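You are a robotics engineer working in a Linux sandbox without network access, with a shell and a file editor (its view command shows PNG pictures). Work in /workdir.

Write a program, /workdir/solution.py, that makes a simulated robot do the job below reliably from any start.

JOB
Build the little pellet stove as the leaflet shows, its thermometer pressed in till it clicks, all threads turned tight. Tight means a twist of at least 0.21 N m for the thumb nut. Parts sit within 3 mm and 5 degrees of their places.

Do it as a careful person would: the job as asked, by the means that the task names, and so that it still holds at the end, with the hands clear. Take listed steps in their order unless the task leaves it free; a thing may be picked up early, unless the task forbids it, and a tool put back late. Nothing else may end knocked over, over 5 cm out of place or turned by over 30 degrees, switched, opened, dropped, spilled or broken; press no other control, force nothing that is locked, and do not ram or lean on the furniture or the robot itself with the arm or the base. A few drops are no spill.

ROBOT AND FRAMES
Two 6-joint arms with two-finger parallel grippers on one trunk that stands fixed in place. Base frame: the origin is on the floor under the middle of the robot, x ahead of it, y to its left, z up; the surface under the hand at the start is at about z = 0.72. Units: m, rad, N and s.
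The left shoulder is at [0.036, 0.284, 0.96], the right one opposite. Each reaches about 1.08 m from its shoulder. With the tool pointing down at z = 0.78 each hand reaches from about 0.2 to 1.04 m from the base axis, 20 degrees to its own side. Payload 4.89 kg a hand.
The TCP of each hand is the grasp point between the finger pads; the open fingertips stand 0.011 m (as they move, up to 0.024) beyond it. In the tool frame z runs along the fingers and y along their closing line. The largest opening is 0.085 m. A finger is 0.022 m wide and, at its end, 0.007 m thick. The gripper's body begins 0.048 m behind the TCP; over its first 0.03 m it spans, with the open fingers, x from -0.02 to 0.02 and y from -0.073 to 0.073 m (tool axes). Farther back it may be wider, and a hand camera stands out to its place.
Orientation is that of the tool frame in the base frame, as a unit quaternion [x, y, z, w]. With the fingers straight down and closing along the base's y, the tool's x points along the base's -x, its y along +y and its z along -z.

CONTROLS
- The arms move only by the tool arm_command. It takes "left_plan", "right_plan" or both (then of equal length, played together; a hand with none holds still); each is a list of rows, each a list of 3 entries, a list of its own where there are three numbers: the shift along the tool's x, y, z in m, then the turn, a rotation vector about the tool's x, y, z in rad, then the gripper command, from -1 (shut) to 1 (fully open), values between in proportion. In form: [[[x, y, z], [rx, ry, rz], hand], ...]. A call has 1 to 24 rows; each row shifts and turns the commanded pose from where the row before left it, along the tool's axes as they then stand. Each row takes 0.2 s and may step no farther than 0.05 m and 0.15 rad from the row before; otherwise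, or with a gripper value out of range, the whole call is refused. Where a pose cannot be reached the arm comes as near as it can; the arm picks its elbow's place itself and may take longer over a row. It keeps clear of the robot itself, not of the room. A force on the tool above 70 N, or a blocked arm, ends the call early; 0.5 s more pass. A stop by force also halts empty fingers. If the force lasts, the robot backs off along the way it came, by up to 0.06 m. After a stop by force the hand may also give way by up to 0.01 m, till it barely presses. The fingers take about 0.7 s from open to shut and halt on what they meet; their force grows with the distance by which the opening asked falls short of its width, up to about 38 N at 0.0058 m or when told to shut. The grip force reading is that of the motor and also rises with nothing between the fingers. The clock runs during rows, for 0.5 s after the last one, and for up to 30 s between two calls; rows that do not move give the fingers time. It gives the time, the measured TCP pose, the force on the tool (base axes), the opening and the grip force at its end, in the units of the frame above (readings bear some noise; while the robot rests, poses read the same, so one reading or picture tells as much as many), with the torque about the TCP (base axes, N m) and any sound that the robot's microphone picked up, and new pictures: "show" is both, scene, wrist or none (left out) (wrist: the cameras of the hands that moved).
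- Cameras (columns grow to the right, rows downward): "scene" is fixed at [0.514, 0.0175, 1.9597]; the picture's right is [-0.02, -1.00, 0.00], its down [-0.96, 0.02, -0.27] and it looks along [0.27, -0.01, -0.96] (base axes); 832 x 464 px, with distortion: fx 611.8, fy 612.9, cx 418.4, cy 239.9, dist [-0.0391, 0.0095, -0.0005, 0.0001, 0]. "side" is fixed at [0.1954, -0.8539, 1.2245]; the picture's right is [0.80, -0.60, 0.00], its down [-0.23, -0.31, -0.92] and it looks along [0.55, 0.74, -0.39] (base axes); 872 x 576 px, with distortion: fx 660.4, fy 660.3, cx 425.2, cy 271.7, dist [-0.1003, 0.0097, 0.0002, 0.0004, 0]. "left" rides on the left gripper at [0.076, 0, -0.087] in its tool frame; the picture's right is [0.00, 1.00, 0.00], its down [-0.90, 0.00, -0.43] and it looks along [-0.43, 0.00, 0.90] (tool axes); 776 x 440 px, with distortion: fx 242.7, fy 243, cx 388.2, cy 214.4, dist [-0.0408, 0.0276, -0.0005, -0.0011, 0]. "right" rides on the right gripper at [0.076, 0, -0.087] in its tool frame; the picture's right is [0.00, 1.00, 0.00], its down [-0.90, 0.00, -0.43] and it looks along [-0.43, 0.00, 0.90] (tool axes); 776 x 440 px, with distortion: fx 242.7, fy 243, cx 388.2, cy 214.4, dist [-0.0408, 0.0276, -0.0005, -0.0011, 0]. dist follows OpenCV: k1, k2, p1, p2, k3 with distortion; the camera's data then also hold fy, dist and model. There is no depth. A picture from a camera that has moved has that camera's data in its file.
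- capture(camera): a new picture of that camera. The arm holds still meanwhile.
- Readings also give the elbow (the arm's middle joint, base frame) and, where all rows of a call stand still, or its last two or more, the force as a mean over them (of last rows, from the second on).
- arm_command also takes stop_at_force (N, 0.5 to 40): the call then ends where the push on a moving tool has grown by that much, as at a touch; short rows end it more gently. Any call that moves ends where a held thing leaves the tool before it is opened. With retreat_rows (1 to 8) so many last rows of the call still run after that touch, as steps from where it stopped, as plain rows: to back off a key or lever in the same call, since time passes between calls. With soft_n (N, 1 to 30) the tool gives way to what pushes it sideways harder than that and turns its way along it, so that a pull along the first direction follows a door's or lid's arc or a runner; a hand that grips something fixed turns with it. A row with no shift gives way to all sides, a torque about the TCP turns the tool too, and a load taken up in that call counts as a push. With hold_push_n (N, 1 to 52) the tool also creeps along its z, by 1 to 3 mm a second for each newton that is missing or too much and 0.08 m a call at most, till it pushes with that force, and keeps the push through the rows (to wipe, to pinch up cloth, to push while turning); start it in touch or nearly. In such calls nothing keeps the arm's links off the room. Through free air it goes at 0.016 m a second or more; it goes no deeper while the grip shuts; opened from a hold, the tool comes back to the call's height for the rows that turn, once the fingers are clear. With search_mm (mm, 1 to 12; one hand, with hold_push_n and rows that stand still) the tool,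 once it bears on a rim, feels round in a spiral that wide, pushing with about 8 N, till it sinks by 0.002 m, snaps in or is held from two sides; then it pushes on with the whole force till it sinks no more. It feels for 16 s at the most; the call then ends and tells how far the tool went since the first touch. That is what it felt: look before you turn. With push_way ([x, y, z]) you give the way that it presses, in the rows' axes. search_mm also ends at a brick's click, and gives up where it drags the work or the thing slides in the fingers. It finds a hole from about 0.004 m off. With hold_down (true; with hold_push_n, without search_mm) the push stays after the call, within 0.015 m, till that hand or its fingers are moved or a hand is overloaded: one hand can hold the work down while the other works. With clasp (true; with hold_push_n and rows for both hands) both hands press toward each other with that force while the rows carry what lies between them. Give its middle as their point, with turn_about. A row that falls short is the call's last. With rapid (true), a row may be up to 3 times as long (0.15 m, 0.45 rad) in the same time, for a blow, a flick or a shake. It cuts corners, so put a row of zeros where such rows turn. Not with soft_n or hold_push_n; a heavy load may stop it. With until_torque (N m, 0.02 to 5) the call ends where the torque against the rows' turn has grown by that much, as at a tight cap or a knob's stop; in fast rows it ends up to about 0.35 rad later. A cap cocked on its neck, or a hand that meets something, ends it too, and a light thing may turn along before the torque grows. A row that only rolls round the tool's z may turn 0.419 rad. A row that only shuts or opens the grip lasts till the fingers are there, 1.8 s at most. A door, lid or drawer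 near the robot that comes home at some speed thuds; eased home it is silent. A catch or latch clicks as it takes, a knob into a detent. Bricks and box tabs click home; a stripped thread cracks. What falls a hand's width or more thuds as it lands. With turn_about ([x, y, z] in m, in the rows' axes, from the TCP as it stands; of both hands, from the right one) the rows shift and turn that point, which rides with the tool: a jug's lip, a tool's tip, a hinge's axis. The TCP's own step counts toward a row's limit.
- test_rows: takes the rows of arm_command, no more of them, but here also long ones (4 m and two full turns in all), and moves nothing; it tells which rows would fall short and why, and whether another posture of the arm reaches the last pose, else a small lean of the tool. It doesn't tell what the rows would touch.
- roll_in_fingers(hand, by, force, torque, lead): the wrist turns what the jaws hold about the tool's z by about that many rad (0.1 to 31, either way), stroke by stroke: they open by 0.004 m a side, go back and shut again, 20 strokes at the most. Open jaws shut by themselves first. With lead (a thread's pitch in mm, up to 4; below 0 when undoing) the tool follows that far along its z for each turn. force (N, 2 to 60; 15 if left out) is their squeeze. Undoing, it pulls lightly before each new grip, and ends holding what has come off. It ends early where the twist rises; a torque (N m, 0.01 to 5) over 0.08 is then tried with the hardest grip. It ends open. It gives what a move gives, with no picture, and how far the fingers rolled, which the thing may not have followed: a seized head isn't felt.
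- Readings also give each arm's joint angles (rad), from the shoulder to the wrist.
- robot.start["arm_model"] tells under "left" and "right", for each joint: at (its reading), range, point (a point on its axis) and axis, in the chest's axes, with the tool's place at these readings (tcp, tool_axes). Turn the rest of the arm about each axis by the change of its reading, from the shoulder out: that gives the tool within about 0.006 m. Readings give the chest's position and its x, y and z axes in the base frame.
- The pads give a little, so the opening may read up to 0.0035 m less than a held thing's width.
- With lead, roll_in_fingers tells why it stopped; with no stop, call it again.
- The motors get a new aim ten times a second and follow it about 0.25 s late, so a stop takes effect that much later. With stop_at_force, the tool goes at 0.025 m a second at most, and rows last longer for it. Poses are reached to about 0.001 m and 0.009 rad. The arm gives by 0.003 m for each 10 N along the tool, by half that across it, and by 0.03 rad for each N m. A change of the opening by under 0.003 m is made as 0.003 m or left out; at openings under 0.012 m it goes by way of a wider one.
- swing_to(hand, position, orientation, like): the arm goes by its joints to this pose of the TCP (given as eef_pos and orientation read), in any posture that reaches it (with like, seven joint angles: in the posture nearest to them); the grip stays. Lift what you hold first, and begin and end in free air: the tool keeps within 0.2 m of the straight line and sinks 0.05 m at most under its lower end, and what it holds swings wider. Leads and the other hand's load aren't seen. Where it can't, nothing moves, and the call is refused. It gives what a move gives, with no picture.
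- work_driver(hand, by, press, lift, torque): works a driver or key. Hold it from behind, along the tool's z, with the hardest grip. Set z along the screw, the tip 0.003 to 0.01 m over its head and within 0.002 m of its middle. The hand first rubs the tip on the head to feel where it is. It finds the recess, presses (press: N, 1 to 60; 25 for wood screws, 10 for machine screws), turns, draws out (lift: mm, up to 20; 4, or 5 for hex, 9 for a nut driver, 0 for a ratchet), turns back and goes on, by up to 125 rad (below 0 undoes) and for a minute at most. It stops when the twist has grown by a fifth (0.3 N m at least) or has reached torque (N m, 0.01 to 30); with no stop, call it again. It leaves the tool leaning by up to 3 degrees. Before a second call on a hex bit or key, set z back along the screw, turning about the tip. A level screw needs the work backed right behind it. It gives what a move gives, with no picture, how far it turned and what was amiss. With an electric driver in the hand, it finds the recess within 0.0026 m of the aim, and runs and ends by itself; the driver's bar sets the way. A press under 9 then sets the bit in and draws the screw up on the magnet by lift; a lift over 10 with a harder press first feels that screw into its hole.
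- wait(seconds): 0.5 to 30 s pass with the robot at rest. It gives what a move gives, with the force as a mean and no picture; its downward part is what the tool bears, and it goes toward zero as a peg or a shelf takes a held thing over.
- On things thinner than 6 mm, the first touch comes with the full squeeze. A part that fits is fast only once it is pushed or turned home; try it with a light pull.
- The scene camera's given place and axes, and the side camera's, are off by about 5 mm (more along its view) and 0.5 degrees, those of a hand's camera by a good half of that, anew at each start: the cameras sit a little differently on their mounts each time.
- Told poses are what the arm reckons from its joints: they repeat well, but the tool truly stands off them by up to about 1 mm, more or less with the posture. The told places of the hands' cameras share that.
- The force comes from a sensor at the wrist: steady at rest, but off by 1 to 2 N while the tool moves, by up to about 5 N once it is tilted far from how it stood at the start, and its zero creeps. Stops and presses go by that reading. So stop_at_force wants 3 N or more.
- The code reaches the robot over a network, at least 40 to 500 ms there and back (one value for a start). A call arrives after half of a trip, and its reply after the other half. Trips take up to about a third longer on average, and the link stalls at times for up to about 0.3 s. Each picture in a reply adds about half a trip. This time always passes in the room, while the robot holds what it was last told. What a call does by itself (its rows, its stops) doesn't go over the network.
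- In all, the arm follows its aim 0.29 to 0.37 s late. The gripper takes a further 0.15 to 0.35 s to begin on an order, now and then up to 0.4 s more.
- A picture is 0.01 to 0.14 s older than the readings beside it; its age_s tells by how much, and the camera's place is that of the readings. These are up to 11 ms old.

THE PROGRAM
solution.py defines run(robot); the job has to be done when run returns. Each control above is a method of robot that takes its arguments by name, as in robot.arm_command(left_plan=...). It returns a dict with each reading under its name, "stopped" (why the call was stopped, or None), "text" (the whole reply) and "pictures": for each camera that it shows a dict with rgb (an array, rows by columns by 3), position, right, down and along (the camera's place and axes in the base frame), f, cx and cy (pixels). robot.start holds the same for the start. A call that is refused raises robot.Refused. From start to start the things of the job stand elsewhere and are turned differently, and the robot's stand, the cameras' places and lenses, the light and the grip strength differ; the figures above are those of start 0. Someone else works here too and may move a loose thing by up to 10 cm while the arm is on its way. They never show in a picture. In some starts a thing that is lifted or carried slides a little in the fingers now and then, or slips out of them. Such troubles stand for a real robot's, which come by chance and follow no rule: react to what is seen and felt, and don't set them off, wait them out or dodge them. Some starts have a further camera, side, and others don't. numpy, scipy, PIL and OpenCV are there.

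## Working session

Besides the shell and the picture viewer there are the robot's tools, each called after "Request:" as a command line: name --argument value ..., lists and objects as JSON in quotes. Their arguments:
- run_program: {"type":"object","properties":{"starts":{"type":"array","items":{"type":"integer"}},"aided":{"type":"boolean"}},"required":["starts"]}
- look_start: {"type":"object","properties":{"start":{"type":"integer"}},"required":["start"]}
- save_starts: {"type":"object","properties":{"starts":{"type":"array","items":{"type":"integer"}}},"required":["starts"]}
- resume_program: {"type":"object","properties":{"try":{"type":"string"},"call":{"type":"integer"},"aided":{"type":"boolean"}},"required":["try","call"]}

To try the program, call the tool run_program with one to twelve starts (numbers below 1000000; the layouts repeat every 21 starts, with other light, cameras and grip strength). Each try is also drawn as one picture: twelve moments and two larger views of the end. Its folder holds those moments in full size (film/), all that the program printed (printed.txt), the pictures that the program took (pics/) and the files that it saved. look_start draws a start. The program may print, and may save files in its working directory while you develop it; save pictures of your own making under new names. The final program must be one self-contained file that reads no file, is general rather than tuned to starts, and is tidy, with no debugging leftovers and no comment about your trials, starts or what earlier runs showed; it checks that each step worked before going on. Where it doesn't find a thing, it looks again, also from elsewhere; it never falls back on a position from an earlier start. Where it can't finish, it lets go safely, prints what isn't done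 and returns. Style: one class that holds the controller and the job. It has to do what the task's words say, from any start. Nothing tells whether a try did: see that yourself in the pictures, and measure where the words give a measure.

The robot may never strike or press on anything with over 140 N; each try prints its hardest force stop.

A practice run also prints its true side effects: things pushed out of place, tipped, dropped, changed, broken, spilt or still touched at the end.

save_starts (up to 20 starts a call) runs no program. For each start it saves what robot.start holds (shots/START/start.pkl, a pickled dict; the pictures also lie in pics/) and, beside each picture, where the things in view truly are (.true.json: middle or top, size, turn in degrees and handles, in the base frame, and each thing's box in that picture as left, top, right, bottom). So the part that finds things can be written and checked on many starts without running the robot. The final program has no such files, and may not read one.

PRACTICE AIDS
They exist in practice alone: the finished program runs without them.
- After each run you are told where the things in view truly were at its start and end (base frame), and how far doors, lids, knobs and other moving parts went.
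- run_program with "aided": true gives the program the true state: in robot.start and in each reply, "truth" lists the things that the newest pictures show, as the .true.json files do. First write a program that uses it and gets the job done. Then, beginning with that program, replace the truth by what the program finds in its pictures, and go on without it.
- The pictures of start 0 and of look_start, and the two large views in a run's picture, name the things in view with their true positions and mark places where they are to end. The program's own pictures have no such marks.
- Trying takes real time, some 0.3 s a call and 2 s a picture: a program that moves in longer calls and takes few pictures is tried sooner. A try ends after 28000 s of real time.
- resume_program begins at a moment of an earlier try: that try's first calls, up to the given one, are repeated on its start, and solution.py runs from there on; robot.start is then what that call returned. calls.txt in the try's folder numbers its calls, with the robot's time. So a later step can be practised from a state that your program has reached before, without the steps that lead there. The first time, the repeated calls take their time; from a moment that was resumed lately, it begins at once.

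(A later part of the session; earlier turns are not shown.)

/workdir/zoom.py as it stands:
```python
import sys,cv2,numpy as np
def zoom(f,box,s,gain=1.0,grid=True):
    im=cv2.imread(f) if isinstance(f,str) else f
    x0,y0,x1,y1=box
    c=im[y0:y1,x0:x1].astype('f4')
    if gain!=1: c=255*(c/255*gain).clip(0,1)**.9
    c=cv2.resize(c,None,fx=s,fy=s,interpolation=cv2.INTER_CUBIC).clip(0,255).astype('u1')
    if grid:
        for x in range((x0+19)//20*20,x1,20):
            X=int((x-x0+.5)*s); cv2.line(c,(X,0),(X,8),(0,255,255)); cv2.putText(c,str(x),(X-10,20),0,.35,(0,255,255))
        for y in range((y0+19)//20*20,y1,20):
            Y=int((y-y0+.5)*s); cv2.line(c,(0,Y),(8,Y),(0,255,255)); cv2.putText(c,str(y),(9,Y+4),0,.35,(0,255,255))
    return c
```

```bash
cd /workdir; cat src/d_control.py src/e_find.py
```

```text
# ---------------------------------------------------------------- the robot at work

FAST, CARRYING, NEAR, FEELING, CREEPING = 0.045, 0.03, 0.012, 0.003, 0.001  # lengths of a row
STILL = [0, 0, 0]


class StoveBuilder:
    """The controller and the job. One hand works at a time; a setback in a step is raised as a RuntimeError."""

    def __init__(self, robot):
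        self.robot = robot
        self.hand, self.load, self.in_hand = 'left', None, None
        self.opening = dict.fromkeys(SIDES, WIDEST)
        self.mounts = {camera: Record(fix=np.eye(4), slack=np.repeat((shift, turn), 3)) for camera, shift, turn
                       in (('left', 0.003, 0.005), ('right', 0.003, 0.005), ('scene', 0.006, 0.009))}
        self.things, self.table, self.base = [], None, None
        self.note(robot.start)
        self.middle = (self.tools['left'][:3, 3] + self.tools['right'][:3, 3]) / 2
        self.rests = {hand: self.rest_pose(hand, bearing(hand, self.tools[hand][:3, 3])[0]) for hand in SIDES}

    # ------------------------------------------------------------ moving

    @property
    def tool(self):
        return self.tools[self.hand]

    def note(self, reply):
        """Keeps the readings of a reply."""
        self.reply = reply
        self.tools = {hand: frame(reply[f'{hand}_eef_pos'], Rotation.from_quat(reply[f'{hand}_orientation']).as_rotvec())
                      for hand in SIDES}
        self.width, self.force = reply[f'{self.hand}_gripper_width'], np.array(reply[f'{self.hand}_contact_force'])
        if self.load:
            self.load.pose = self.tool @ self.in_hand

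    def grip_command(self):
        return 2 * self.opening[self.hand] / WIDEST - 1

    def play(self, rows, **options):
        """Plays rows on the working hand. Tells why it was stopped, if it was."""
        for first in range(0, len(rows), 24):
            self.note(self.robot.arm_command(**{f'{self.hand}_plan': rows[first:first + 24]}, **options))
            if self.load and self.width < self.held_width - 0.0025:
                lost, self.load = self.load, None
                lost.known = False
                raise RuntimeError(f'the {lost.name} slipped out of the fingers')
            if self.reply['stopped']:
                return self.reply['stopped']
        return None

    def stand(self, rows=2, **options):
        return self.play([[STILL, STILL, self.grip_command()]] * rows, **options)

    def move(self, goal, step=NEAR, **options):
        """Goes straight to the goal. Tells why it was stopped, if it was."""
        if not posture(self.hand, goal):
            raise RuntimeError('a pose is out of reach')
        return self.play(rows_along([self.tool, goal], step, self.grip_command()), **options)

    def settle(self, goal):
        """Brings the load to the goal as nearly as the arm's steps of a millimetre allow."""
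        if self.move(goal @ inverse(self.in_hand), 0.005, stop_at_force=6):
            return
        for _ in range(2):
            shift = np.round((goal - self.load.pose)[:3, 3] / 0.00105) * MM * (1, 1, 0)
            turn = turn_of(inverse(self.tool) @ goal @ inverse(self.in_hand))
            turn *= abs(turn) > 0.006
            if shift.any() or turn.any():
                self.play([[(shift @ self.tool[:3, :3]).tolist(), turn.tolist(), self.grip_command()],
                           [STILL, STILL, self.grip_command()]])
        LOG('    miss', POSE(inverse(goal) @ self.load.pose)) #D

    def set_fingers(self, opening):
        self.opening[self.hand] = min(WIDEST, opening)
        self.stand(1)

    def release(self, opening):
        self.load = None
        self.set_fingers(opening)

    def clearance(self, hand, poses, opening, load=None, in_hand=None, without=()):
        """The least gap between the arm, with its load, and all else in these poses; -1 if one is out of reach."""
        points = gripper(round(opening, 3)).points
        if load:
            points = np.vstack([points, carry(in_hand, load.shape.points[::2])])
        arms = [arm_balls(hand, pose) for pose in poses]
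        if any(arm is None for arm in arms):
            return -1.0
        balls = np.vstack(arms + [np.c_[carry(pose, points), np.zeros(len(points))] for pose in poses])
        other = 'left' if hand == 'right' else 'right'
        idle = np.vstack([arm_balls(other, self.rests[other]), (*self.rests[other][:3, 3], 0.075), (0, 0, 0.9, 0.17)])
        outer = np.vstack([arm[9:] for arm in arms] + [(*pose[:3, 3], 0.075) for pose in poses])
        gap = np.min(size(outer[:, None, :3] - idle[:, :3]) - outer[:, 3:] - idle[:, 3])
        for shape, pose in self.scenery(load, *without) + self.room():
            local = carry(inverse(pose), balls[:, :3])
            near = np.max(np.maximum(shape.low - local, local - shape.high), 1) < balls[:, 3] + 0.04
            if near.any():
                gap = min(gap, np.min(distance(shape, local[near]) - balls[near, 3]))
        return min(gap, 0.04)

    def route(self, goal):
        """Poses along a clear way to the goal. An empty hand keeps well up; a load stays low and off other things."""
        hand, opening, start = self.hand, max(self.width, self.opening[self.hand]), self.tool
        gap = partial(self.clearance, hand, opening=opening, load=self.load, in_hand=self.in_hand)
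        needs = [min(0.01, gap([end])) - 0.003 for end in (start, goal)]
        if apart(start, goal) < 0.04 and angle_between(start, goal) < 0.4 and gap(line(start, goal)) > min(needs):
            return line(start, goal)
        rims = HAND_BALLS[:, None, :3] + HAND_BALLS[:, None, 3:] * np.array([X, -X, Y, -Y, Z])
        carried = carry(self.in_hand, self.load.shape.points) if self.load else np.zeros((1, 3))
        hanging = np.vstack([carried, gripper(round(opening, 3)).points[::2], *rims])
        floor, slope = (TABLE, 1.5) if self.load else (TABLE + 0.11, 0.5)
        ground = relief(self.scenery(self.load), 0.02 if self.load else 0.035)

        def way(laps, spare, bulge):
            poses = np.array([drawn_in(hand, shifted(pose, Z * (max(start[2, 3], goal[2, 3]) - pose[2, 3])))
                              for pose in arc(hand, start, goal, laps, bulge)])
            places = poses[:, :3, 3]
            offsets = hanging @ poses[:, :3, :3].transpose(0, 2, 1)
            under = ground(places[:, None] + offsets).clip(floor)
            levels = np.max(under + spare - offsets[..., 2], 1)
            levels[[0, -1]] = np.maximum(levels[[0, -1]], (start[2, 3], goal[2, 3]))
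            gone = np.cumsum(size(np.diff(places, axis=0, prepend=places[:1])))
            levels = cv2.dilate(levels, np.ones(3)).ravel()
            places[:, 2] = np.max(levels - slope * abs(gone[:, None] - gone), 1)
            risk = places[:, 2] - TABLE + 0.1 * (under[:, :len(carried)].max(1) > floor + 0.005)
            if self.load:
                risk += np.any(abs(carry(inverse(self.table), places)[:, :2]) > np.subtract(TABLE_HALF, 0.05), 1)
            return np.diff(gone) @ (0.05 + risk[1:]), poses

        bulges = [np.zeros(2)] + [length * direction(k * np.pi / 4) for length in (0.07, 0.15, 0.25) for k in range(8)]
        for spare, laps in product((0.02, 0.07, 0.14), (0, 1, -1)):
            if not all(posture(hand, drawn_in(hand, shifted(pose, Z * (0.95 - pose[2, 3]))))
                       for pose in arc(hand, start, goal, laps, bulges[0])[2:-2:2]):
                continue
            ways = (way(laps, spare, bulge) for bulge in bulges)
            for _, poses in sorted(ways, key=lambda way: way[0]) if self.load else ways:
                across = [drawn_in(hand, pose) for pose in poses]
                up, down = line(start, across[0]), line(across[-1], goal)
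                if gap(up) > needs[0] and gap(down) > needs[1] and gap(across) > min(0.012, gap([up[-1], down[0]]) - 0.003) > 0:
                    return up + across + down
        raise RuntimeError('there is no clear way')

    def travel(self, goal):
        if self.play(rows_along(self.route(goal), CARRYING if self.load else FAST, self.grip_command())):
            raise RuntimeError('the arm was stopped on its way')

    @staticmethod
    def rest_pose(hand, heading):
        return flat(*shoulder(hand)[:2], heading, 1.08) @ frame(X * 0.29, Z * 0.45 * SIDES[hand]) @ DOWN

    def rest(self):
        """Takes the working hand out of the way."""
        self.opening[self.hand] = WIDEST if self.width > 0.06 else self.opening[self.hand]
        if size(self.tool[:3, 3] - self.rests[self.hand][:3, 3]) > 0.02:
            self.travel(self.rests[self.hand])

    def use(self, hand):
        if hand != self.hand:
            self.rest()
            self.hand = hand
            self.note(self.reply)

    # ------------------------------------------------------------ looking

    def view_of(self, camera, picture):
        hands = [camera] if camera in SIDES else SIDES
        view = make_view(picture, self.mounts[camera], [
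            (gripper(round(min(WIDEST, self.reply[f'{hand}_gripper_width']), 3)), self.tools[hand]) for hand in hands])
        area, half = (flat(*self.middle[:2]), (0.3, 0.3)) if self.table is None else (self.table, TABLE_HALF)
        eye = camera_pose(view)
        rays = np.c_[np.random.default_rng(0).uniform(-1, 1, (1200, 2)) * view.centre / view.focal, np.ones(1200)] @ eye[:3, :3].T
        ground = eye[:3, 3] + rays * (TABLE - eye[2, 3]) / rays[:, 2:]
        ground = ground[in_sight(view, ground)]
        bare = np.all(abs(carry(inverse(area), ground)[:, :2]) < half, 1) & in_sight(view, ground, self.scenery() + self.room())
        view.grey = commonest(shades(view, ground[bare] if bare.sum() > 20 else ground))
        return view

    def look(self):
        """A picture of the working hand's camera, taken at rest."""
        self.stand(show='wrist')
        return self.view_of(self.hand, self.reply['pictures'][self.hand])

    def overview(self):
        self.rest()
        return self.view_of('scene', self.robot.capture(camera='scene')['pictures']['scene'])

    def scenery(self, *without):
        """The models and poses of the known things, which may hide others."""
        return [(t.shape, t.pose) for t in self.things if t.known and not among(t, without)]

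    def room(self):
        return [] if self.table is None else [(ROOM, self.table)]

    def hands_for(self, point):
        return sorted(SIDES, key=lambda hand: bearing(hand, point)[1] - 0.1 * (hand == self.hand))

    def look_at(self, point, reach, hands=None, roll=0.0):
        """Brings a hand's camera to this distance from the point and takes a picture; None if no hand can."""
        hands = hands or self.hands_for(point)
        for lean, hand, turn in product(np.radians(np.arange(0, 61, 15)), hands, (0, 0.5, -0.5)):
            heading = bearing(hand, point)[0] + 0.15 * SIDES[hand] + turn
            pose = frame(turn=Z * heading) @ frame(turn=Y * -lean) @ frame(turn=Z * roll) @ DOWN
            pose[:3, 3] = point - pose[:3, :3] @ (LENS + reach * np.array([-0.17, 0, 0.985]))
            if self.clearance(hand, [pose], WIDEST) > 0.025:
                self.use(hand)
                self.opening[hand] = WIDEST
                self.travel(pose)
                return self.look()
        return None

    def rate(self, thing, view, pose):
        """Fits a loose thing to a view from this pose on. Gives the pose and how surely the thing is there (0 to 1)."""
        spins = thing.name in ROUND and lean_of(pose) < 0.3
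        slack = 0.01, 0.01, 0.0003, 0, 0.05 * (thing.name in PLATE_PLACES), 0 if spins else 0.06
        others = self.scenery(thing)
        found, share = fit([view], thing.shape, pose, slack, others, (10, 5, 2.5, 1.5))
        shown = visible_edges(view, thing.shape, found, others).part
        sureness = share * colour_match([view], thing.shape, found, others) * min(1.0, shown / 0.35)
        if thing.name == 'thermometer' and view.mount is not self.mounts['scene']:
            found = read_needle(view, found)
        return shifted(found, Z * (pose[2, 3] - found[2, 3])), sureness

    def is_vacant(self, thing, pose):
        """Whether no other known thing is where this one would be."""
        own = footprint(thing.shape, [pose], 0)
        if pose[2, 3] > TABLE + 0.02:
            return True
        racked = thing.name in (*PLATE_PLACES, 'rack')
        others = [footprint(t.shape, [t.pose], 0) for t in self.things
                  if t is not thing and t.known and not (racked and t.name in (*PLATE_PLACES, 'rack'))]
        return all(overlap(own, other) < 0.3 * min(cv2.contourArea(own), cv2.contourArea(other)) for other in others)

    def find(self, thing, view, area, half, rests=(np.eye(4),), swing=np.pi, guesses=()):
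        """Searches an area of the view for a thing, turned by swing at most. Tells whether it is there."""
        poses = list(guesses)
        for rest in rests:
            sides = LIKE_SIDES.get(thing.name, 1) if lean_of(rest) < 0.3 else 1
            steps = int(min(swing, np.pi / sides) / 0.07) if sides < 24 else 0
            proposed = propose(view, thing.shape, rest, np.arange(-steps, steps + 1) * 0.07, area, half)
            poses += islice((pose for pose in islice(proposed, 60) if self.is_vacant(thing, pose)), 3)
        if rests and swing == np.pi and thing.name in ('base', 'hood', 'full rack'):
            poses += [pose @ frame(turn=Z * np.pi) for pose in poses[:2]]
        rated = [self.rate(thing, view, pose) for pose in poses]
        pose, sureness = max((r for r in rated if self.is_vacant(thing, r[0])), key=lambda r: r[1], default=(None, 0))
        LOG(f'  find {thing.name} {sureness:.2f} of', np.round([r[1] for r in rated], 2), POSE(pose), TRUE(thing.name, pose)) #D
        if sureness > 0.4:
            thing.pose, thing.known = pose, True
        return sureness > 0.4

    def find_near(self, thing, view):
        """Finds a thing at or near its last place, and brings the places of its neighbours up to date."""
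        area = ground_of(thing.pose)
        rests = [inverse(area) @ thing.pose]
        found = (self.find(thing, view, area, (0, 0), (), guesses=[thing.pose])
                 or self.find(thing, view, area, (0.025, 0.025), rests, 0.15)
                 or self.find(thing, view, area, (0.13, 0.13), rests))
        for other in self.things:
            if other is not thing and other.known and not other.seated and apart(other.pose, area) < 0.2:
                pose, sureness = self.rate(other, view, other.pose)
                other.pose = pose if sureness > 0.55 else other.pose
        return found

    def search(self, thing, view=None):
        """Looks for a thing all over the table: from above, then with the hands' cameras."""
        thing.known = False
        area, half = (flat(*self.middle[:2]), (0.6, 0.6)) if self.table is None else (self.table, TABLE_HALF)
        LOG('search', thing.name) #D
        if self.find(thing, view or self.overview(), area, half):
            return
        spots = carry(area, [(x, y, 0.03) for x in (-0.28, -0.05, 0.2) for y in (-0.42, -0.14, 0.14, 0.42)])
        for spot in sorted(spots, key=lambda spot: size(spot - thing.pose[:3, 3])):
            view = self.look_at(spot, 0.33)
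            if view and self.find(thing, view, flat(*spot[:2], yaw_of(area)), (0.2, 0.22)):
                return
        raise RuntimeError(f'the {thing.name} is nowhere to be seen')

    def add(self, name, pose=None):
        thing = Record(name=name, shape=SHAPES[name], known=pose is not None, seated=False,
                       pose=flat(*self.middle[:2]) if pose is None else pose)
        self.things.append(thing)
        return thing

    def find_table(self, view):
        """Fits the table's outline round the base, and picks resting places for the hands that keep off the wall."""
        self.table, share = fit([view], TOP, ground_of(self.base.pose), (0.01, 0.01, 0, 0, 0, 0.01), self.scenery())
        LOG('table', POSE(inverse(self.base.pose) @ self.table), round(share, 2)) #D
        for hand in SIDES:
            poses = (self.rest_pose(hand, heading * SIDES[hand]) for heading in np.arange(-0.3, -1.2, -0.15))
            self.rests[hand] = next((p for p in poses if self.clearance(hand, [p], WIDEST) > 0.035), self.rests[hand])

    def survey(self):
        """Finds the base, the table and all the parts."""
        for hand in SIDES:
            self.use(hand)
            self.rest()
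        view = self.overview()
        self.base = self.add('base')
        self.search(self.base, view)
        self.find_table(view)
        for hand in SIDES:
            self.hand = hand
            self.note(self.reply)
            self.rest()
        seen = self.base.pose
        self.find_base()
        self.base.seated, self.base.place = True, np.eye(4)
        view.mount.fix = inverse(view.told) @ self.base.pose @ inverse(seen) @ camera_pose(view)
        fit([view], self.base.shape, self.base.pose, np.zeros(6), reaches=(3, 2, 1.5), calibrate=True)
        self.find_table(view)
        view = self.overview()
        missing = []
        for name in ('hood', 'full rack', *['brick'] * 4, 'grate', 'hopper', 'nut', 'nut', 'stand', 'lid', 'thermometer',
                     'cowl', 'chimney'):
            if not self.find(self.add(name), view, self.table, TABLE_HALF):
                missing.append(self.things[-1])
        for thing in missing:
            self.search(thing, view)
        rack = self.named('full rack')[0]
        rack.name, rack.shape = 'rack', SHAPES['rack']
        for name, place in PLATE_PLACES.items():
            self.add(name, rack.pose @ place)

    def named(self, name):
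        return [thing for thing in self.things if thing.name == name]

    def find_base(self):
        for reach in (0.27, 0.33):
            view = self.look_at(carry(self.base.pose, (0, 0, 0.03)), reach)
            if view and self.find_near(self.base, view):
                return
        raise RuntimeError('the base does not show where it should be')

    def calibrate(self, hand):
        """Finds how a hand's camera truly sits, from pictures of the base with the hand turned to all sides."""
        middle = carry(self.base.pose, (0, 0, 0.03))
        views = [self.look_at(middle, reach, [hand], roll) for reach, roll in ((0.2, 1.9), (0.3, 0.6), (0.2, -0.6), (0.27, -1.9))]
        views = [view for view in views if view]
        if len(views) > 2:
            pose, share = fit(views, self.base.shape, self.base.pose, (0.01, 0.01, 0, 0, 0, 0.05), self.scenery(self.base),
                              (9, 7, 5, 4, 3, 2, 1.5, 1.5), calibrate=True)
            LOG('calibrated', hand, len(views), round(share, 2), POSE(self.mounts[hand].fix), POSE(pose)) #D
            self.base.pose = pose
```

```bash
cd /workdir; cat src/f_job.py src/g_seat.py
```

```text
    # ------------------------------------------------------------ planning

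    def opening_for(self, hand, thing, pose, grasp, margins, least):
        """The widest of these openings with which the hand comes clear to a grasp of the thing at this pose."""
        tool = pose @ grasp.pose
        way = [tool @ frame(Z * -back) for back in np.linspace(0, BACK, 4)] + [shifted(tool, Z * LIFT)]
        for opening in np.minimum(WIDEST, grasp.width + np.array(margins)):
            if self.clearance(hand, way, opening, without=[thing]) > least:
                return opening
        return None

    def pickings(self, thing, pose, most_lean):
        """The ways to take a thing that lies at this pose, the easiest first."""
        ways = []
        for hand, grasp in product(SIDES, grasps(thing.name)):
            arm = grasp.lean <= most_lean and posture(hand, pose @ grasp.pose)
            if arm:
                ways.append((grasp.cost + arm.strain + 0.3 * bearing(hand, pose[:3, 3])[1], hand, grasp))
        for _, hand, grasp in sorted(ways, key=lambda way: way[0]):
            arm = arm_balls(hand, pose @ grasp.pose)
            if np.min(distance(thing.shape, carry(inverse(pose), arm[:, :3])) - arm[:, 3]) > 0.003:
                yield hand, grasp

    def plan(self, thing, goals, pose=None, most_lean=9.0, above=0.04, look_ahead=False):
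        """A hand, a grasp and one of the goals, such that the thing can be taken and put there; None if there is none."""
        pose = thing.pose if pose is None else pose
        for hand, grasp in self.pickings(thing, pose, most_lean):
            arms = [(posture(hand, shifted(goal @ grasp.pose, Z * above)), goal) for goal in goals]
            ends = [goal for arm, goal in sorted((a for a in arms if a[0] and a[0].strain < 0.4), key=lambda a: a[0].strain)]
            opening = ends and self.opening_for(hand, thing, pose, grasp, (0.03, 0.018, 0.01), 0.002)
            for goal in ends if opening else ():
                if look_ahead or self.opening_for(hand, thing, goal, grasp, (RELEASE,), 0.0005):
                    return Record(hand=hand, grasp=grasp, opening=opening, goal=goal)
        return None

    @staticmethod
    def alike(name, pose):
        """The poses in which the part looks just as in this one."""
        sides = LIKE_SIDES.get(name, 1)
        return [pose @ frame(turn=Z * 2 * np.pi * k / sides) for k in range(sides)]

    # ------------------------------------------------------------ handling

    def take(self, thing, make_plan):
        """Grips a thing as make_plan says, following it if it has been moved. Gives the plan; None if there is none."""
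        for _ in range(8):
            if not thing.known:
                self.search(thing)
            plan, expected = make_plan(), thing.pose
            if not plan:
                return None
            LOG('take', thing.name, plan.hand, 'lean', round(np.degrees(plan.grasp.lean)), 'open', round(plan.opening, 3)) #D
            self.use(plan.hand)
            self.opening[self.hand] = plan.opening
            self.travel(thing.pose @ plan.grasp.pose @ frame(Z * -BACK))
            if not self.find_near(thing, self.look()):
                thing.known = False
            elif (apart(thing.pose, expected) < 0.012 and angle_between(thing.pose, expected) < 0.12
                  and self.opening_for(self.hand, thing, thing.pose, plan.grasp, [plan.opening - plan.grasp.width], 0.001)
                  and self.close_on(thing, plan.grasp)):
                return plan
        raise RuntimeError(f'the {thing.name} could not be gripped')

    def close_on(self, thing, grasp):
        """Goes in to the grasp and shuts the fingers. If the thing isn't there, backs out again."""
        opening, tool = self.opening[self.hand], thing.pose @ grasp.pose
        self.move(tool @ frame(Z * -0.04))
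        if not self.move(tool, 0.005, stop_at_force=8):
            pose, sureness = self.rate(thing, self.look(), thing.pose)
            LOG('  last look', round(sureness, 2), POSE(inverse(thing.pose) @ pose), 'tool', POSE(inverse(tool) @ self.tool)) #D
            if sureness > 0.25 and apart(pose, thing.pose) < 0.004:
                self.set_fingers(0.0)
                LOG('  width', self.width) #D
                if abs(self.width - grasp.width) < 0.0028:
                    slide = carry(inverse(self.tool), tool[:3, 3]) * (1, 0, 1)
                    self.load, self.in_hand, self.held_width = thing, frame(slide) @ inverse(grasp.pose), self.width
                    self.taken_from = thing.pose
                    return True
                self.set_fingers(opening)
        LOG('  backing out', self.reply['stopped']) #D
        self.move(tool @ frame(Z * -BACK))
        return False

    def lift(self, height=LIFT):
        self.move(shifted(self.tool, unit(self.load.pose[:3, 2] * (self.load.name in PLATE_PLACES) + 0.01 * Z) * height), 0.006)

    def check_hold(self, view):
        """Finds how the load truly sits between the fingers: about as it did before, unless it has clearly slid."""
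        load, pivot = self.load, self.tool @ frame(Z * (fingertip(self.width) - 0.008))
        fits = [fit([view], load.shape, load.pose, (shift, 0.0004, shift, 0.002, turn, 0.002), (), reaches, pivot=pivot)
                for shift, turn, reaches in ((0.0006, 0.004, (3, 2, 1.5)), (0.004, 0.06, (9, 5, 3, 2, 1.5)))]
        pose, share = fits[fits[1][1] > fits[0][1] + 0.1]
        LOG('  hold', *(f'{s:.2f} ' + POSE(inverse(pivot) @ p @ inverse(load.pose) @ pivot) for p, s in fits), 'F', self.force) #D
        if share > 0.3:
            load.pose = read_needle(view, pose) if load.name == 'thermometer' else pose
            self.in_hand = inverse(self.tool) @ load.pose

    def back_off(self):
        self.move(drawn_in(self.hand, self.tool @ frame(Z * -BACK)))

    def put_down(self, goal):
        """Sets the load on the table."""
        thing = self.load
        self.travel(shifted(goal, Z * 0.03) @ inverse(self.in_hand))
        self.check_hold(self.look())
        self.move(shifted(goal, Z * 0.004) @ inverse(self.in_hand), 0.005, stop_at_force=6)
        self.move(shifted(goal, Z * -0.004) @ inverse(self.in_hand), CREEPING, stop_at_force=4)
        self.release(self.held_width + 0.012)
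        thing.pose = goal
        self.back_off()
        thing.known = self.find_near(thing, self.look())

    def park(self, thing, is_handy, keep_clear=()):
        """Moves a part to the nearest free spot from which it can be fitted."""
        def make_plan():
            taken = [footprint(t.shape, [t.pose], 0.035) for t in self.things if t is not thing and t.known]
            spots = carry(self.table, [(x, y, 0) for x in np.arange(-0.36, 0.2, 0.03) for y in np.arange(-0.54, 0.55, 0.03)])
            turns = [0] if thing.name in ROUND else np.radians([0, 30, -30, 60, -60, 90, -90, 120, -120, 150, -150, 180])
            for spot, turn in product(sorted(spots, key=lambda spot: size(spot - thing.pose[:3, 3])), turns):
                pose = flat(*spot[:2], yaw_of(thing.pose) + turn)
                own = footprint(thing.shape, [pose], 0)
                inside = np.all(abs(carry(inverse(self.table), np.c_[own[:, 0], 0 * own[:, 0, 0]])[:, :2]) < np.add(TABLE_HALF, -0.04))
                if inside and not any(overlap(own, other) for other in (*taken, *keep_clear)) and is_handy(pose):
                    plan = self.plan(thing, self.alike(thing.name, pose))
                    if plan:
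                        return plan
            return None

        plan = self.take(thing, make_plan)
        if not plan:
            raise RuntimeError(f'the {thing.name} is out of reach')
        LOG('park', thing.name, POSE(plan.goal)) #D
        self.lift()
        self.put_down(plan.goal)

    # ------------------------------------------------------------ the base

    def is_handy(self, thing, base_pose, pose):
        """Whether a part at this pose can be taken upright and brought to its places on a base at that pose."""
        goals = [self.alike(thing.name, base_pose @ step.place) for step in STEPS if step.name == thing.name]
        return all(self.plan(thing, each, pose, 0.0, look_ahead=True) for each in goals)

    def work_place(self):
        """The place nearest to the base's own where upright hands reach every seat, and the parts in the way there."""
        home, options = self.base.pose, []
        loose = [t for t in self.things if t is not self.base]
        takers = {t.name: {hand for hand in SIDES if all(bearing(hand, o.pose[:3, 3])[1] < 1.08 for o in self.named(t.name))}
                  for t in loose}
        for length, angle in product(np.arange(0, 0.3, 0.015), np.radians(np.arange(-20, 21, 5))):
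            pose = home @ frame((-length * np.cos(angle), length * np.sin(angle), 0))
            cost = length + 0.05 * abs(angle)
            for step in STEPS:
                tool = pose @ step.place @ frame(Z * (step.above + SHAPES[step.name].high[2]))
                hands = {hand for hand in SIDES if (arm := posture(hand, tool @ DOWN)) and arm.elbow > 0.45}
                cost += 0 if hands & takers[step.name] else 0.15 if hands else 1
            blockers = []
            for thing in loose if length else ():
                fixed = thing.name in ('stand', 'rack', 'hood', *PLATE_PLACES)
                if overlap(footprint(self.base.shape, [home, pose], 0.008 if fixed else 0.025), footprint(thing.shape, [thing.pose], 0)):
                    cost += 9 if fixed else 0.2 if thing.name == 'thermometer' else 0.06
                    blockers.append(thing)
            options.append((cost, pose, blockers))
        cost, pose, blockers = min(options, key=lambda option: option[0])
        LOG('work place', round(cost, 2), POSE(pose), [t.name for t in blockers]) #D
        return pose, blockers

    def draw_near(self):
        """Draws the base toward the robot if some seat is beyond the reach of an upright hand."""
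        goal, blockers = self.work_place()
        if apart(goal, self.base.pose) < 0.005:
            return
        lane = footprint(self.base.shape, [self.base.pose, goal], 0.045)
        for thing in blockers:
            self.park(thing, partial(self.is_handy, thing, goal), [lane])
        plan = self.take(self.base, lambda: self.plan(self.base, [goal], most_lean=0.3, look_ahead=True))
        if not plan:
            raise RuntimeError('the base is out of reach')
        self.move(goal @ inverse(self.in_hand), 0.006)
        LOG('  dragged', self.force, self.reply['stopped']) #D
        self.release(plan.opening)
        self.base.pose = ground_of(self.base.pose)
        self.back_off()
        self.find_base()

    def push_back(self, home):
        """Pushes the stove back to where the base stood, with the shut fingers on the front edge of its plate."""
        for _ in range(6):
            way = carry(inverse(self.base.pose), home[:3, 3])[:2]
            if way[0] < 0.012:
                break
            offset = np.clip(-0.14 * way[1] / way[0], -0.03, 0.03)
            tips = frame((-0.147, offset, 0.0235), Y * -0.6) @ DOWN @ frame((0.011, 0, -fingertip(0.0)))
            stop = self.base.pose @ frame((*way * min(1, 0.09 / way[0]), 0))
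            start, end = self.base.pose @ frame(X * -0.015) @ tips, stop @ frame(X * 0.006) @ tips
            hands = [h for h in self.hands_for(end[:3, 3]) if posture(h, end) and self.clearance(h, [start], 0.0) > 0.004]
            if not hands:
                raise RuntimeError('no hand gets behind the stove to push it back')
            self.use(hands[0])
            self.set_fingers(0.0)
            self.travel(start @ frame(Z * -0.04))
            self.move(start, 0.005, stop_at_force=8)
            self.move(end, 0.005)
            LOG('  pushed', self.force, self.reply['stopped'], POSE(inverse(end) @ self.tool)) #D
            self.move_stove(self.base, ground_of(self.tool @ inverse(tips)))
            self.move(shifted(self.tool, -0.02 * self.base.pose[:3, 0]), 0.005)
            self.back_off()
            self.find_stove()
        LOG('back', POSE(inverse(home) @ self.base.pose)) #D

    def move_stove(self, part, pose):
        """Notes a new pose of a part of the stove, which the others share."""
        change = pose @ inverse(part.pose)
        for thing in self.things:
            if thing.seated:
                thing.pose = change @ thing.pose

    def find_stove(self):
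        self.find_base()

    # ------------------------------------------------------------ the steps

    def parent_of(self, step):
        return self.named(step.on)[0]

    def seat_of(self, step):
        """The pose that a step's part is to have, going by what it sits on."""
        parent = self.parent_of(step)
        return parent.pose @ inverse(parent.place) @ step.place

    def misfit(self, step, pose):
        """How far a pose is from the step's seat: the shift and the angle."""
        seat = self.seat_of(step)
        angle = (np.arccos(min(1.0, pose[:3, 2] @ seat[:3, 2])) if step.name in ROUND
                 else min(angle_between(pose, each) for each in self.alike(step.name, seat)))
        return carry(inverse(seat), pose[:3, 3]), angle

    def goals_of(self, step):
        """The poses in which the step's part may be let go. The thermometer's dial is to face the front."""
        seat = shifted(self.seat_of(step), Z * step.drop)
        return [seat] if step.name == 'thermometer' else self.alike(step.name, seat)

    def fetch(self, step):
        """Takes a part for the step, by way of a handier spot if need be. Gives its turn on the seat."""
        def make_plan(thing):
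            return self.plan(thing, self.goals_of(step), most_lean=step.most_lean, above=step.above)

        def effort(thing):
            plan = thing.known and make_plan(thing)
            return plan.grasp.cost - plan.opening - 9 * overlap(*(footprint(t.shape, [t.pose], 0) for t in (thing, self.base))) if plan else 9

        loose = [thing for thing in self.named(step.name) if not thing.seated]
        thing = min(loose, key=effort) if len(loose) > 1 else loose[0]
        plan = self.take(thing, partial(make_plan, thing))
        if not plan:
            self.park(thing, lambda pose: self.plan(thing, self.goals_of(step), pose, 0.0, step.above))
            plan = self.take(thing, partial(make_plan, thing))
        if not plan:
            raise RuntimeError(f'the {step.name} can not be brought to its place')
        self.lift(LIFT if thing.pose[2, 3] < TABLE + 0.02 else step.above)
        return frame(turn=Z * yaw_of(inverse(self.seat_of(step)) @ plan.goal))

    def check_parent(self, step, view):
        """Brings the pose of what the step's part sits on up to date, if enough of it shows."""
        parent = self.parent_of(step)
        others = self.scenery(parent)
        if visible_edges(view, parent.shape, parent.pose, others).part > 0.1:
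            slack = 0.001, 0.001, 0.0003, 0, 0, 0.005 * (parent.name not in ROUND)
            pose, share = fit([view], parent.shape, parent.pose, slack, others)
            LOG('  parent', parent.name, round(share, 2), POSE(inverse(parent.pose) @ pose)) #D
            if share > 0.3:
                self.move_stove(parent, pose)

    def sight(self, step):
        view = self.look()
        self.check_hold(view)
        self.check_parent(step, view)

    def height_over(self, step):
        return self.misfit(step, self.load.pose)[0][2] - step.drop

    def lower(self, step):
        """Lowers the load till it touches, and tells whether it has reached its seat."""
        down = -self.seat_of(step)[:3, 2]
        self.move(shifted(self.tool, down * (self.height_over(step) + (0.0 if step.drop else 0.004))), 0.0015, stop_at_force=4)
        LOG('  lowered', round(self.height_over(step) * 1e3, 1), 'F', self.force, 'M', self.reply[f'{self.hand}_moment'], self.misfit(step, self.load.pose)[0] * 1e3) #D
        return self.height_over(step) < 0.002

    def feel_for_seat(self, step):
        """Feels round for the opening with the load on its rim."""
        way = -self.seat_of(step)[:3, 2] @ self.tool[:3, :3]
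        self.stand(hold_push_n=8, search_mm=3, push_way=way.tolist())
        LOG('  searched', round(self.height_over(step) * 1e3, 1), 'F', self.force, self.misfit(step, self.load.pose)[0] * 1e3, self.reply['text'].splitlines()[-1]) #D

    def insert(self, step, turn):
        """Brings the load over its seat by sight and into it by feel."""
        def over(height):
            return self.seat_of(step) @ frame(Z * height) @ turn

        self.travel(over(step.above) @ inverse(self.in_hand))
        self.sight(step)
        for _ in range(3):
            self.move(over(step.depth + 0.008) @ inverse(self.in_hand), 0.005, stop_at_force=6)
            self.sight(step)
            self.settle(over(step.depth + 0.004))
            if not self.lower(step) and step.name not in ('nut', 'thermometer'):
                self.feel_for_seat(step)
                if self.height_over(step) > 0.002:
                    self.lower(step)
            self.check_hold(self.look())
            shift, angle = self.misfit(step, self.load.pose)
            LOG('  before release', shift * 1e3, round(np.degrees(angle), 1)) #D
            if step.name in ('nut', 'thermometer') or (shift[2] - step.drop < 0.003 and angle < 0.05):
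                return
            self.move(shifted(self.tool, Z * (step.depth + 0.008 - self.height_over(step))), 0.003)
        raise RuntimeError(f'the {step.name} does not go into its place')

    def check_seat(self, thing, step):
        """Looks whether the part sits where it should."""
        view = self.look()
        self.check_parent(step, view)
        others = self.scenery(thing)
        slack = 0.002, 0.002, 0.003, 0.04, 0.04, 0.02 * (step.name not in ROUND)
        pose, share = fit([view], thing.shape, thing.pose, slack, others, (8, 4, 2.5, 1.5))
        shift, angle = self.misfit(step, pose)
        LOG('  seat', step.name, round(share, 2), round(colour_match([view], thing.shape, pose, others), 2), shift * 1e3, round(np.degrees(angle), 1), TRUE(step.name, pose)) #D
        thing.seated, thing.place = True, step.place
        thing.pose = self.seat_of(step) @ frame(shift)

    def install(self, step):
        turn = self.fetch(step)
        thing = self.load
        self.insert(step, turn)
        self.release(self.held_width + RELEASE)
        thing.pose = shifted(thing.pose, Z * -step.drop)
        self.back_off()
        self.check_seat(thing, step)

    def recover(self):
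        """Gets the hand clear after a setback, and sets down what it still holds."""
        if self.load:
            self.lift()
            self.put_down(ground_of(self.taken_from))
        else:
            self.set_fingers(max(self.width, self.opening[self.hand]))

    def do_step(self, step):
        for _ in range(5):
            try:
                return self.install(step)
            except RuntimeError as setback:
                print(f'{setback}; trying again')
                LOG('SETBACK', setback); SAVE(self, 'setback') #D
                self.recover()
        raise RuntimeError(f'the {step.name} could not be fitted')
```

```bash
cd /workdir; cat src/z_dev.py; cat tmp/z1.py; ls tmp runs shots; cat dev.py; cat tmp/off.py; cat mont.py
```

```text
import pickle, time, os, json
np.set_printoptions(precision=3, suppress=True, linewidth=200)
DEV = Record(robot=None, calls=0, truth=[], t0=time.time(), log=None)
NAMES = {'fire brick': 'brick', 'flame guard': 'guard', 'stove front': 'front', 'fire grate': 'grate', 'stove hood': 'hood', 'chimney pipe': 'chimney', 'rain cowl': 'cowl', 'pellet hopper': 'hopper', 'hopper lid': 'lid', 'thumb nut': 'nut', 'stove thermometer': 'thermometer', 'thermometer block': 'stand'}
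def LOG(*a):
    if DEV.log is None: DEV.log = open('log.txt', 'a', buffering=1)
    print(f'[{DEV.calls}]', *a, file=DEV.log)
def POSE(p):
    return '-' if p is None else '(%.1f %.1f %.1f | %.2f %.2f %.2f)' % (*(p[:3, 3] * 1e3), *np.degrees(turn_of(p)))
def TRUE(name, pose):
    c = [t for t in DEV.truth if NAMES.get(t['name']) == name]
    if not c or pose is None: return ''
    sh = SHAPES[name]; mid = carry(pose, (sh.low + sh.high) / 2 + Z * 0.005 * (name == 'cowl'))
    t = min(c, key=lambda t: size(mid - t['centre']))
    return 'err %s tilt %s yaw %s' % (((mid - t['centre']) * 1e3).round(1), t['tilt'], t['yaw'])
class Counting:
    def __init__(s, r): s.r = r; s.start = r.start; DEV.truth = r.start.get('truth', [])
    def __getattr__(s, n):
        f = getattr(s.r, n)
        def g(**k):
            DEV.calls += 1; out = f(**k); DEV.truth = out.get('truth') or DEV.truth
            if n != 'capture' and (out.get('stopped') or 'sound' in out.get('text', '').lower() or n != 'arm_command'):
                LOG('   *', n, {a: b for a, b in k.items() if 'plan' not in a}, out.get('stopped'), [l for l in out['text'].splitlines() if not l.startswith(('left_', 'right_', 'chest', 'time'))][:4])
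            return out
        return g
def SAVE(b, tag):
    d = {k: v for k, v in b.__dict__.items() if k not in ('robot', 'reply')}
    pickle.dump((DEV.calls, d), open(f'state_{DEV.calls}.pkl', 'wb')); LOG('== checkpoint', tag, 't', b.reply['time'], 'real', round(time.time() - DEV.t0))
def LOAD(robot, path):
    b = StoveBuilder(Counting(robot)); DEV.calls, d = pickle.load(open(path, 'rb')); b.__dict__.update(d); b.note(robot.start)
    for t in b.things: t.shape = SHAPES[t.name]
    return b
def run(robot):
    b = StoveBuilder(Counting(robot))
    b.survey(); SAVE(b, 'survey'); home = b.home = b.base.pose
    b.draw_near(); SAVE(b, 'near')
    for h in SIDES: b.calibrate(h)
    SAVE(b, 'calibrated')
    for k, st in enumerate(STEPS[:7]):
        b.do_step(st); SAVE(b, f'step {k} {st.name}')
    b.rest()
runs:
002_start12
004_start0
005_start17
006_start17
007_start17
008_start0
008_start1
008_start10
008_start12
008_start2
008_start3
008_start4
008_start5
008_start6
008_start7
008_start8
008_start9
009_start0
010_start0
011_start0
012_start0
013_start0
013_start17
014_start17
015_start17
016_start0
017_start2
017_start38
017_start59
017_start7
018_start38
019_start38
020_start38
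021_start38

shots:
0
1
10
11
12
13
14
15
16
17
18
19
2
20
21
22
23
24
25
3
33
4
42
5
54
6
7
75
8
9

tmp:
a.png
b.png
base.pkl
colours.py
det.py
g1.py
g2.py
g3.py
g4.py
hood.pkl
m.png
m17.pkl
m_base.py
m_hood.py
m_plates.py
m_small.py
o010.png
o013.png
off.py
reach.py
room.py
t.py
t1.py
t2.py
t3.py
t4.py
t5.py
t6.py
tri1.py
z1.py
z2.py
z_collect.py
import glob,json,os,sys,pickle,time
exec(''.join(open(f).read() for f in sorted(glob.glob('/workdir/src/[a-c]*.py'))))
from mont import mont
from zoom import zoom
np.set_printoptions(precision=4,suppress=True,linewidth=160)
MOUNT=frame((.076,0,-.0865)); MOUNT[:3,:3]=np.array([[0,1,0],[-.9029,0,-.4299],[-.4299,0,.9029]]).T
def newmount(k=1): return Record(fix=np.eye(4),slack=np.array([.003]*3+[.005]*3)*k)
def loadview(f,mount,hand=None):
    d=json.load(open(f[:-4]+'.json')); d['rgb']=cv2.imread(f)[...,::-1]
    v=make_view(d,mount,[]); v.file=f; v.tool=v.told@inverse(MOUNT)
    if hand is not None: v.hands=[(hand,v.tool)]
    return v
def draw(v,items,s=3,gain=1.0,pad=15,box=None,maxw=780):
    im=cv2.imread(v.file) if hasattr(v,'file') else (v.image-12).clip(0,255).astype('u1')[...,::-1]
    E=[(visible_edges(v,sh,p),p) for sh,p in items]; E=[(e,edge_pixels(e,p)[0]) for e,p in E if len(e.points)]
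    if box is None:
        if not E: return im[:50,:50]
        A=np.vstack([p for e,p in E]); box=[*np.maximum(A.min(0)-pad,0).astype(int),*np.minimum(A.max(0)+pad,im.shape[1::-1]).astype(int)]
    s=min(s,maxw/(box[2]-box[0]),maxw*.75/(box[3]-box[1]))
    c=np.ascontiguousarray(zoom(im,box,s,gain,False))
    for e,P in E:
        for p,sg in zip(P,e.sign):
            q=(p-box[:2]+.5)*s-.5; cv2.circle(c,tuple((q*8).astype(int)),6,(0,255,0) if sg else (0,255,255),-1,cv2.LINE_AA,3)
    return c
def fitdims(build,P,names,groups,mounts,iters=(4,3,3,2,2,1.5,1.5),prior=3.):
    """groups: list of dict(views,pose,slack); P in mm"""
    P=dict(P); P0=dict(P)
    for reach in iters:
        sh=build(P); J=[];r=[];w=[]
        dsh=[]
        for n in names:
            for eps in(1e-3,-1e-3):
                s2=build({**P,n:P[n]+eps})
                if len(s2.points)==len(sh.points): break
            dsh.append((s2,eps))
        N=len(names)+6*len(groups)+6*len(mounts)
        for gi,g in enumerate(groups):
            for v in g['views']:
                e=visible_edges(v,sh,g['pose'],g.get('others',()))
                if len(e.points)<5: continue
                eye=carry(inverse(g['pose']),camera_pose(v)[:3,3]); allp=outline_points(sh,eye)[0]
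                from scipy.spatial import cKDTree
                idx=cKDTree(allp).query(e.points)[1]
                f,nm,cl,_=match_edges(e,g["pose"],reach)
                def m(pts,pose,cam): return np.sum((project(v,carry(inverse(cam)@pose,pts))-f)*nm,1)
                cam=camera_pose(v); m0=m(e.points,g['pose'],cam); j=np.zeros((len(m0),N))
                for k,(s2,eps) in enumerate(dsh):
                    p2=outline_points(s2,eye)[0]
                    if len(p2)==len(allp): j[:,k]=(m(p2[idx],g['pose'],cam)-m0)/eps
                for k in range(6):
                    d=np.eye(6)[k]*1e-5; D=frame(d[:3],d[3:])
                    j[:,len(names)+6*gi+k]=(m(e.points,g['pose']@D,cam)-m0)/1e-5
                    for mi,mo in enumerate(mounts):
                        if mo is v.mount: j[:,len(names)+6*len(groups)+6*mi+k]=(m(e.points,g['pose'],cam@D)-m0)/1e-5
                J.append(j);r.append(m0);w.append(cl)
        J=np.vstack(J);r=np.concatenate(r);cl=np.concatenate(w)
        sp=np.concatenate([[prior]*len(names)]+[np.array(g['slack'])+1e-9 for g in groups]+[m.slack for m in mounts])
        x0=np.concatenate([[P[n]-P0[n] for n in names],np.zeros(6*len(groups))]+[np.r_[m.fix[:3,3],turn_of(m.fix)] for m in mounts])
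        st=np.zeros(N)
        for _ in range(6):
            l=r+J@st; w=cl/(1+(l/(.35*reach))**2)**2; H=(J.T*w)@J+np.diag(sp**-2.); st=-np.linalg.solve(H,(J.T*w)@r+x0/sp**2)
        for k,n in enumerate(names): P[n]+=st[k]
        for gi,g in enumerate(groups): g['pose']=g['pose']@frame(*st[len(names)+6*gi:][:6].reshape(2,3))
        for mi,mo in enumerate(mounts): mo.fix=mo.fix@frame(*st[len(names)+6*len(groups)+6*mi:][:6].reshape(2,3))
    l=r+J@st; sd=np.sqrt(np.diag(np.linalg.inv(H)))
    print('n',len(r),'share',np.mean(cl*(abs(l)<1)).round(3),'mad',np.median(abs(l[cl>.5])).round(3))
    print(', '.join(f'{n}={P[n]:.2f}'+('?' if sd[k]>.4 else '') for k,n in enumerate(names)))
    for g in groups: print('pose',g['pose'][:3,3],np.degrees(turn_of(g['pose'])).round(2))
    for m in mounts: print('mount',(m.fix[:3,3]*1e3).round(2),np.degrees(turn_of(m.fix)).round(2))
    return P
hand_model=gripper
import sys,glob,pickle,time; sys.path.insert(0,'/workdir')
exec(''.join(open(f).read() for f in sorted(glob.glob('/workdir/src/[a-y]*.py')))+open('/workdir/src/z_dev.py').read())
from truth import *
def LOG(*a): pass
def tpose(t):
    k=NAMES[t['name']]; sh=SHAPES[k]; P=flat(*t['centre'][:2],np.radians(t['yaw']+90),t['centre'][2])@frame(turn=Y*-np.radians(t['tilt']))
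    mid=(sh.low+sh.high)/2
    if k=='cowl': mid=np.array([0,0,.0225])
    return k,P@frame(-mid)
def world(i):
    b=StoveBuilder(Record(start=pickle.load(open(f'/workdir/shots/{i}/start.pkl','rb'))))
    s=stand(i)
    if i%21==12: home=flat(.58,-.6,np.radians(-46))
    else: home=flat(*s)@frame((.1265,-.17,0))
    b.base=b.add('base',home); b.base.seated=True; b.table=b.home=home
    b.add('stand',home@frame((-.1265,.17,0)))
    T={}
    for j in (i,i+21,i+42,i+63):
        for t in truth(j):
            if t['name'] in NAMES and NAMES[t['name']]!='stand' and not any(n==t['name'] and size(np.subtract(c,t['centre']))<.012 for n,c in T): T[t['name'],tuple(t['centre'])]=t
    for t in T.values():
        k,P=tpose(t); b.add(k,P if k in PLATE_PLACES else ground_of(P))
    if b.named('guard'): b.add('rack',ground_of(b.named('guard')[0].pose@inverse(PLATE_PLACES['guard'])))
    for hand in SIDES:
        poses = (b.rest_pose(hand, heading * SIDES[hand]) for heading in np.arange(-0.3, -1.2, -0.15))
        b.rests[hand] = next((p for p in poses if b.clearance(hand, [p], WIDEST) > 0.035), b.rests[hand])
    return b
import sys,cv2,numpy as np
def mont(files,out,cols=2,scale=1.0,crop=None):
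    ims=[]
    for f in files:
        im=cv2.imread(f) if isinstance(f,str) else f
        if im is None: continue
        if crop: im=im[crop[1]:crop[3],crop[0]:crop[2]]
        im=cv2.resize(im,None,fx=scale,fy=scale,interpolation=cv2.INTER_CUBIC if scale>1 else cv2.INTER_AREA)
        if isinstance(f,str): cv2.putText(im,f[-28:],(3,14),0,0.45,(0,255,255),1)
        ims.append(im)
    h=max(i.shape[0] for i in ims); w=max(i.shape[1] for i in ims)
    rows=(len(ims)+cols-1)//cols
    M=np.zeros((rows*h,cols*w,3),np.uint8)
    for k,i in enumerate(ims): M[(k//cols)*h:(k//cols)*h+i.shape[0],(k%cols)*w:(k%cols)*w+i.shape[1]]=i
    cv2.imwrite(out,M)
if __name__=='__main__':
    out=sys.argv[1]; cols=int(sys.argv[2]); sc=float(sys.argv[3]); fs=sys.argv[4:]
    crop=None
    if ',' in fs[0]: crop=[int(x) for x in fs[0].split(',')]; fs=fs[1:]
    mont(fs,out,cols,sc,crop)
```

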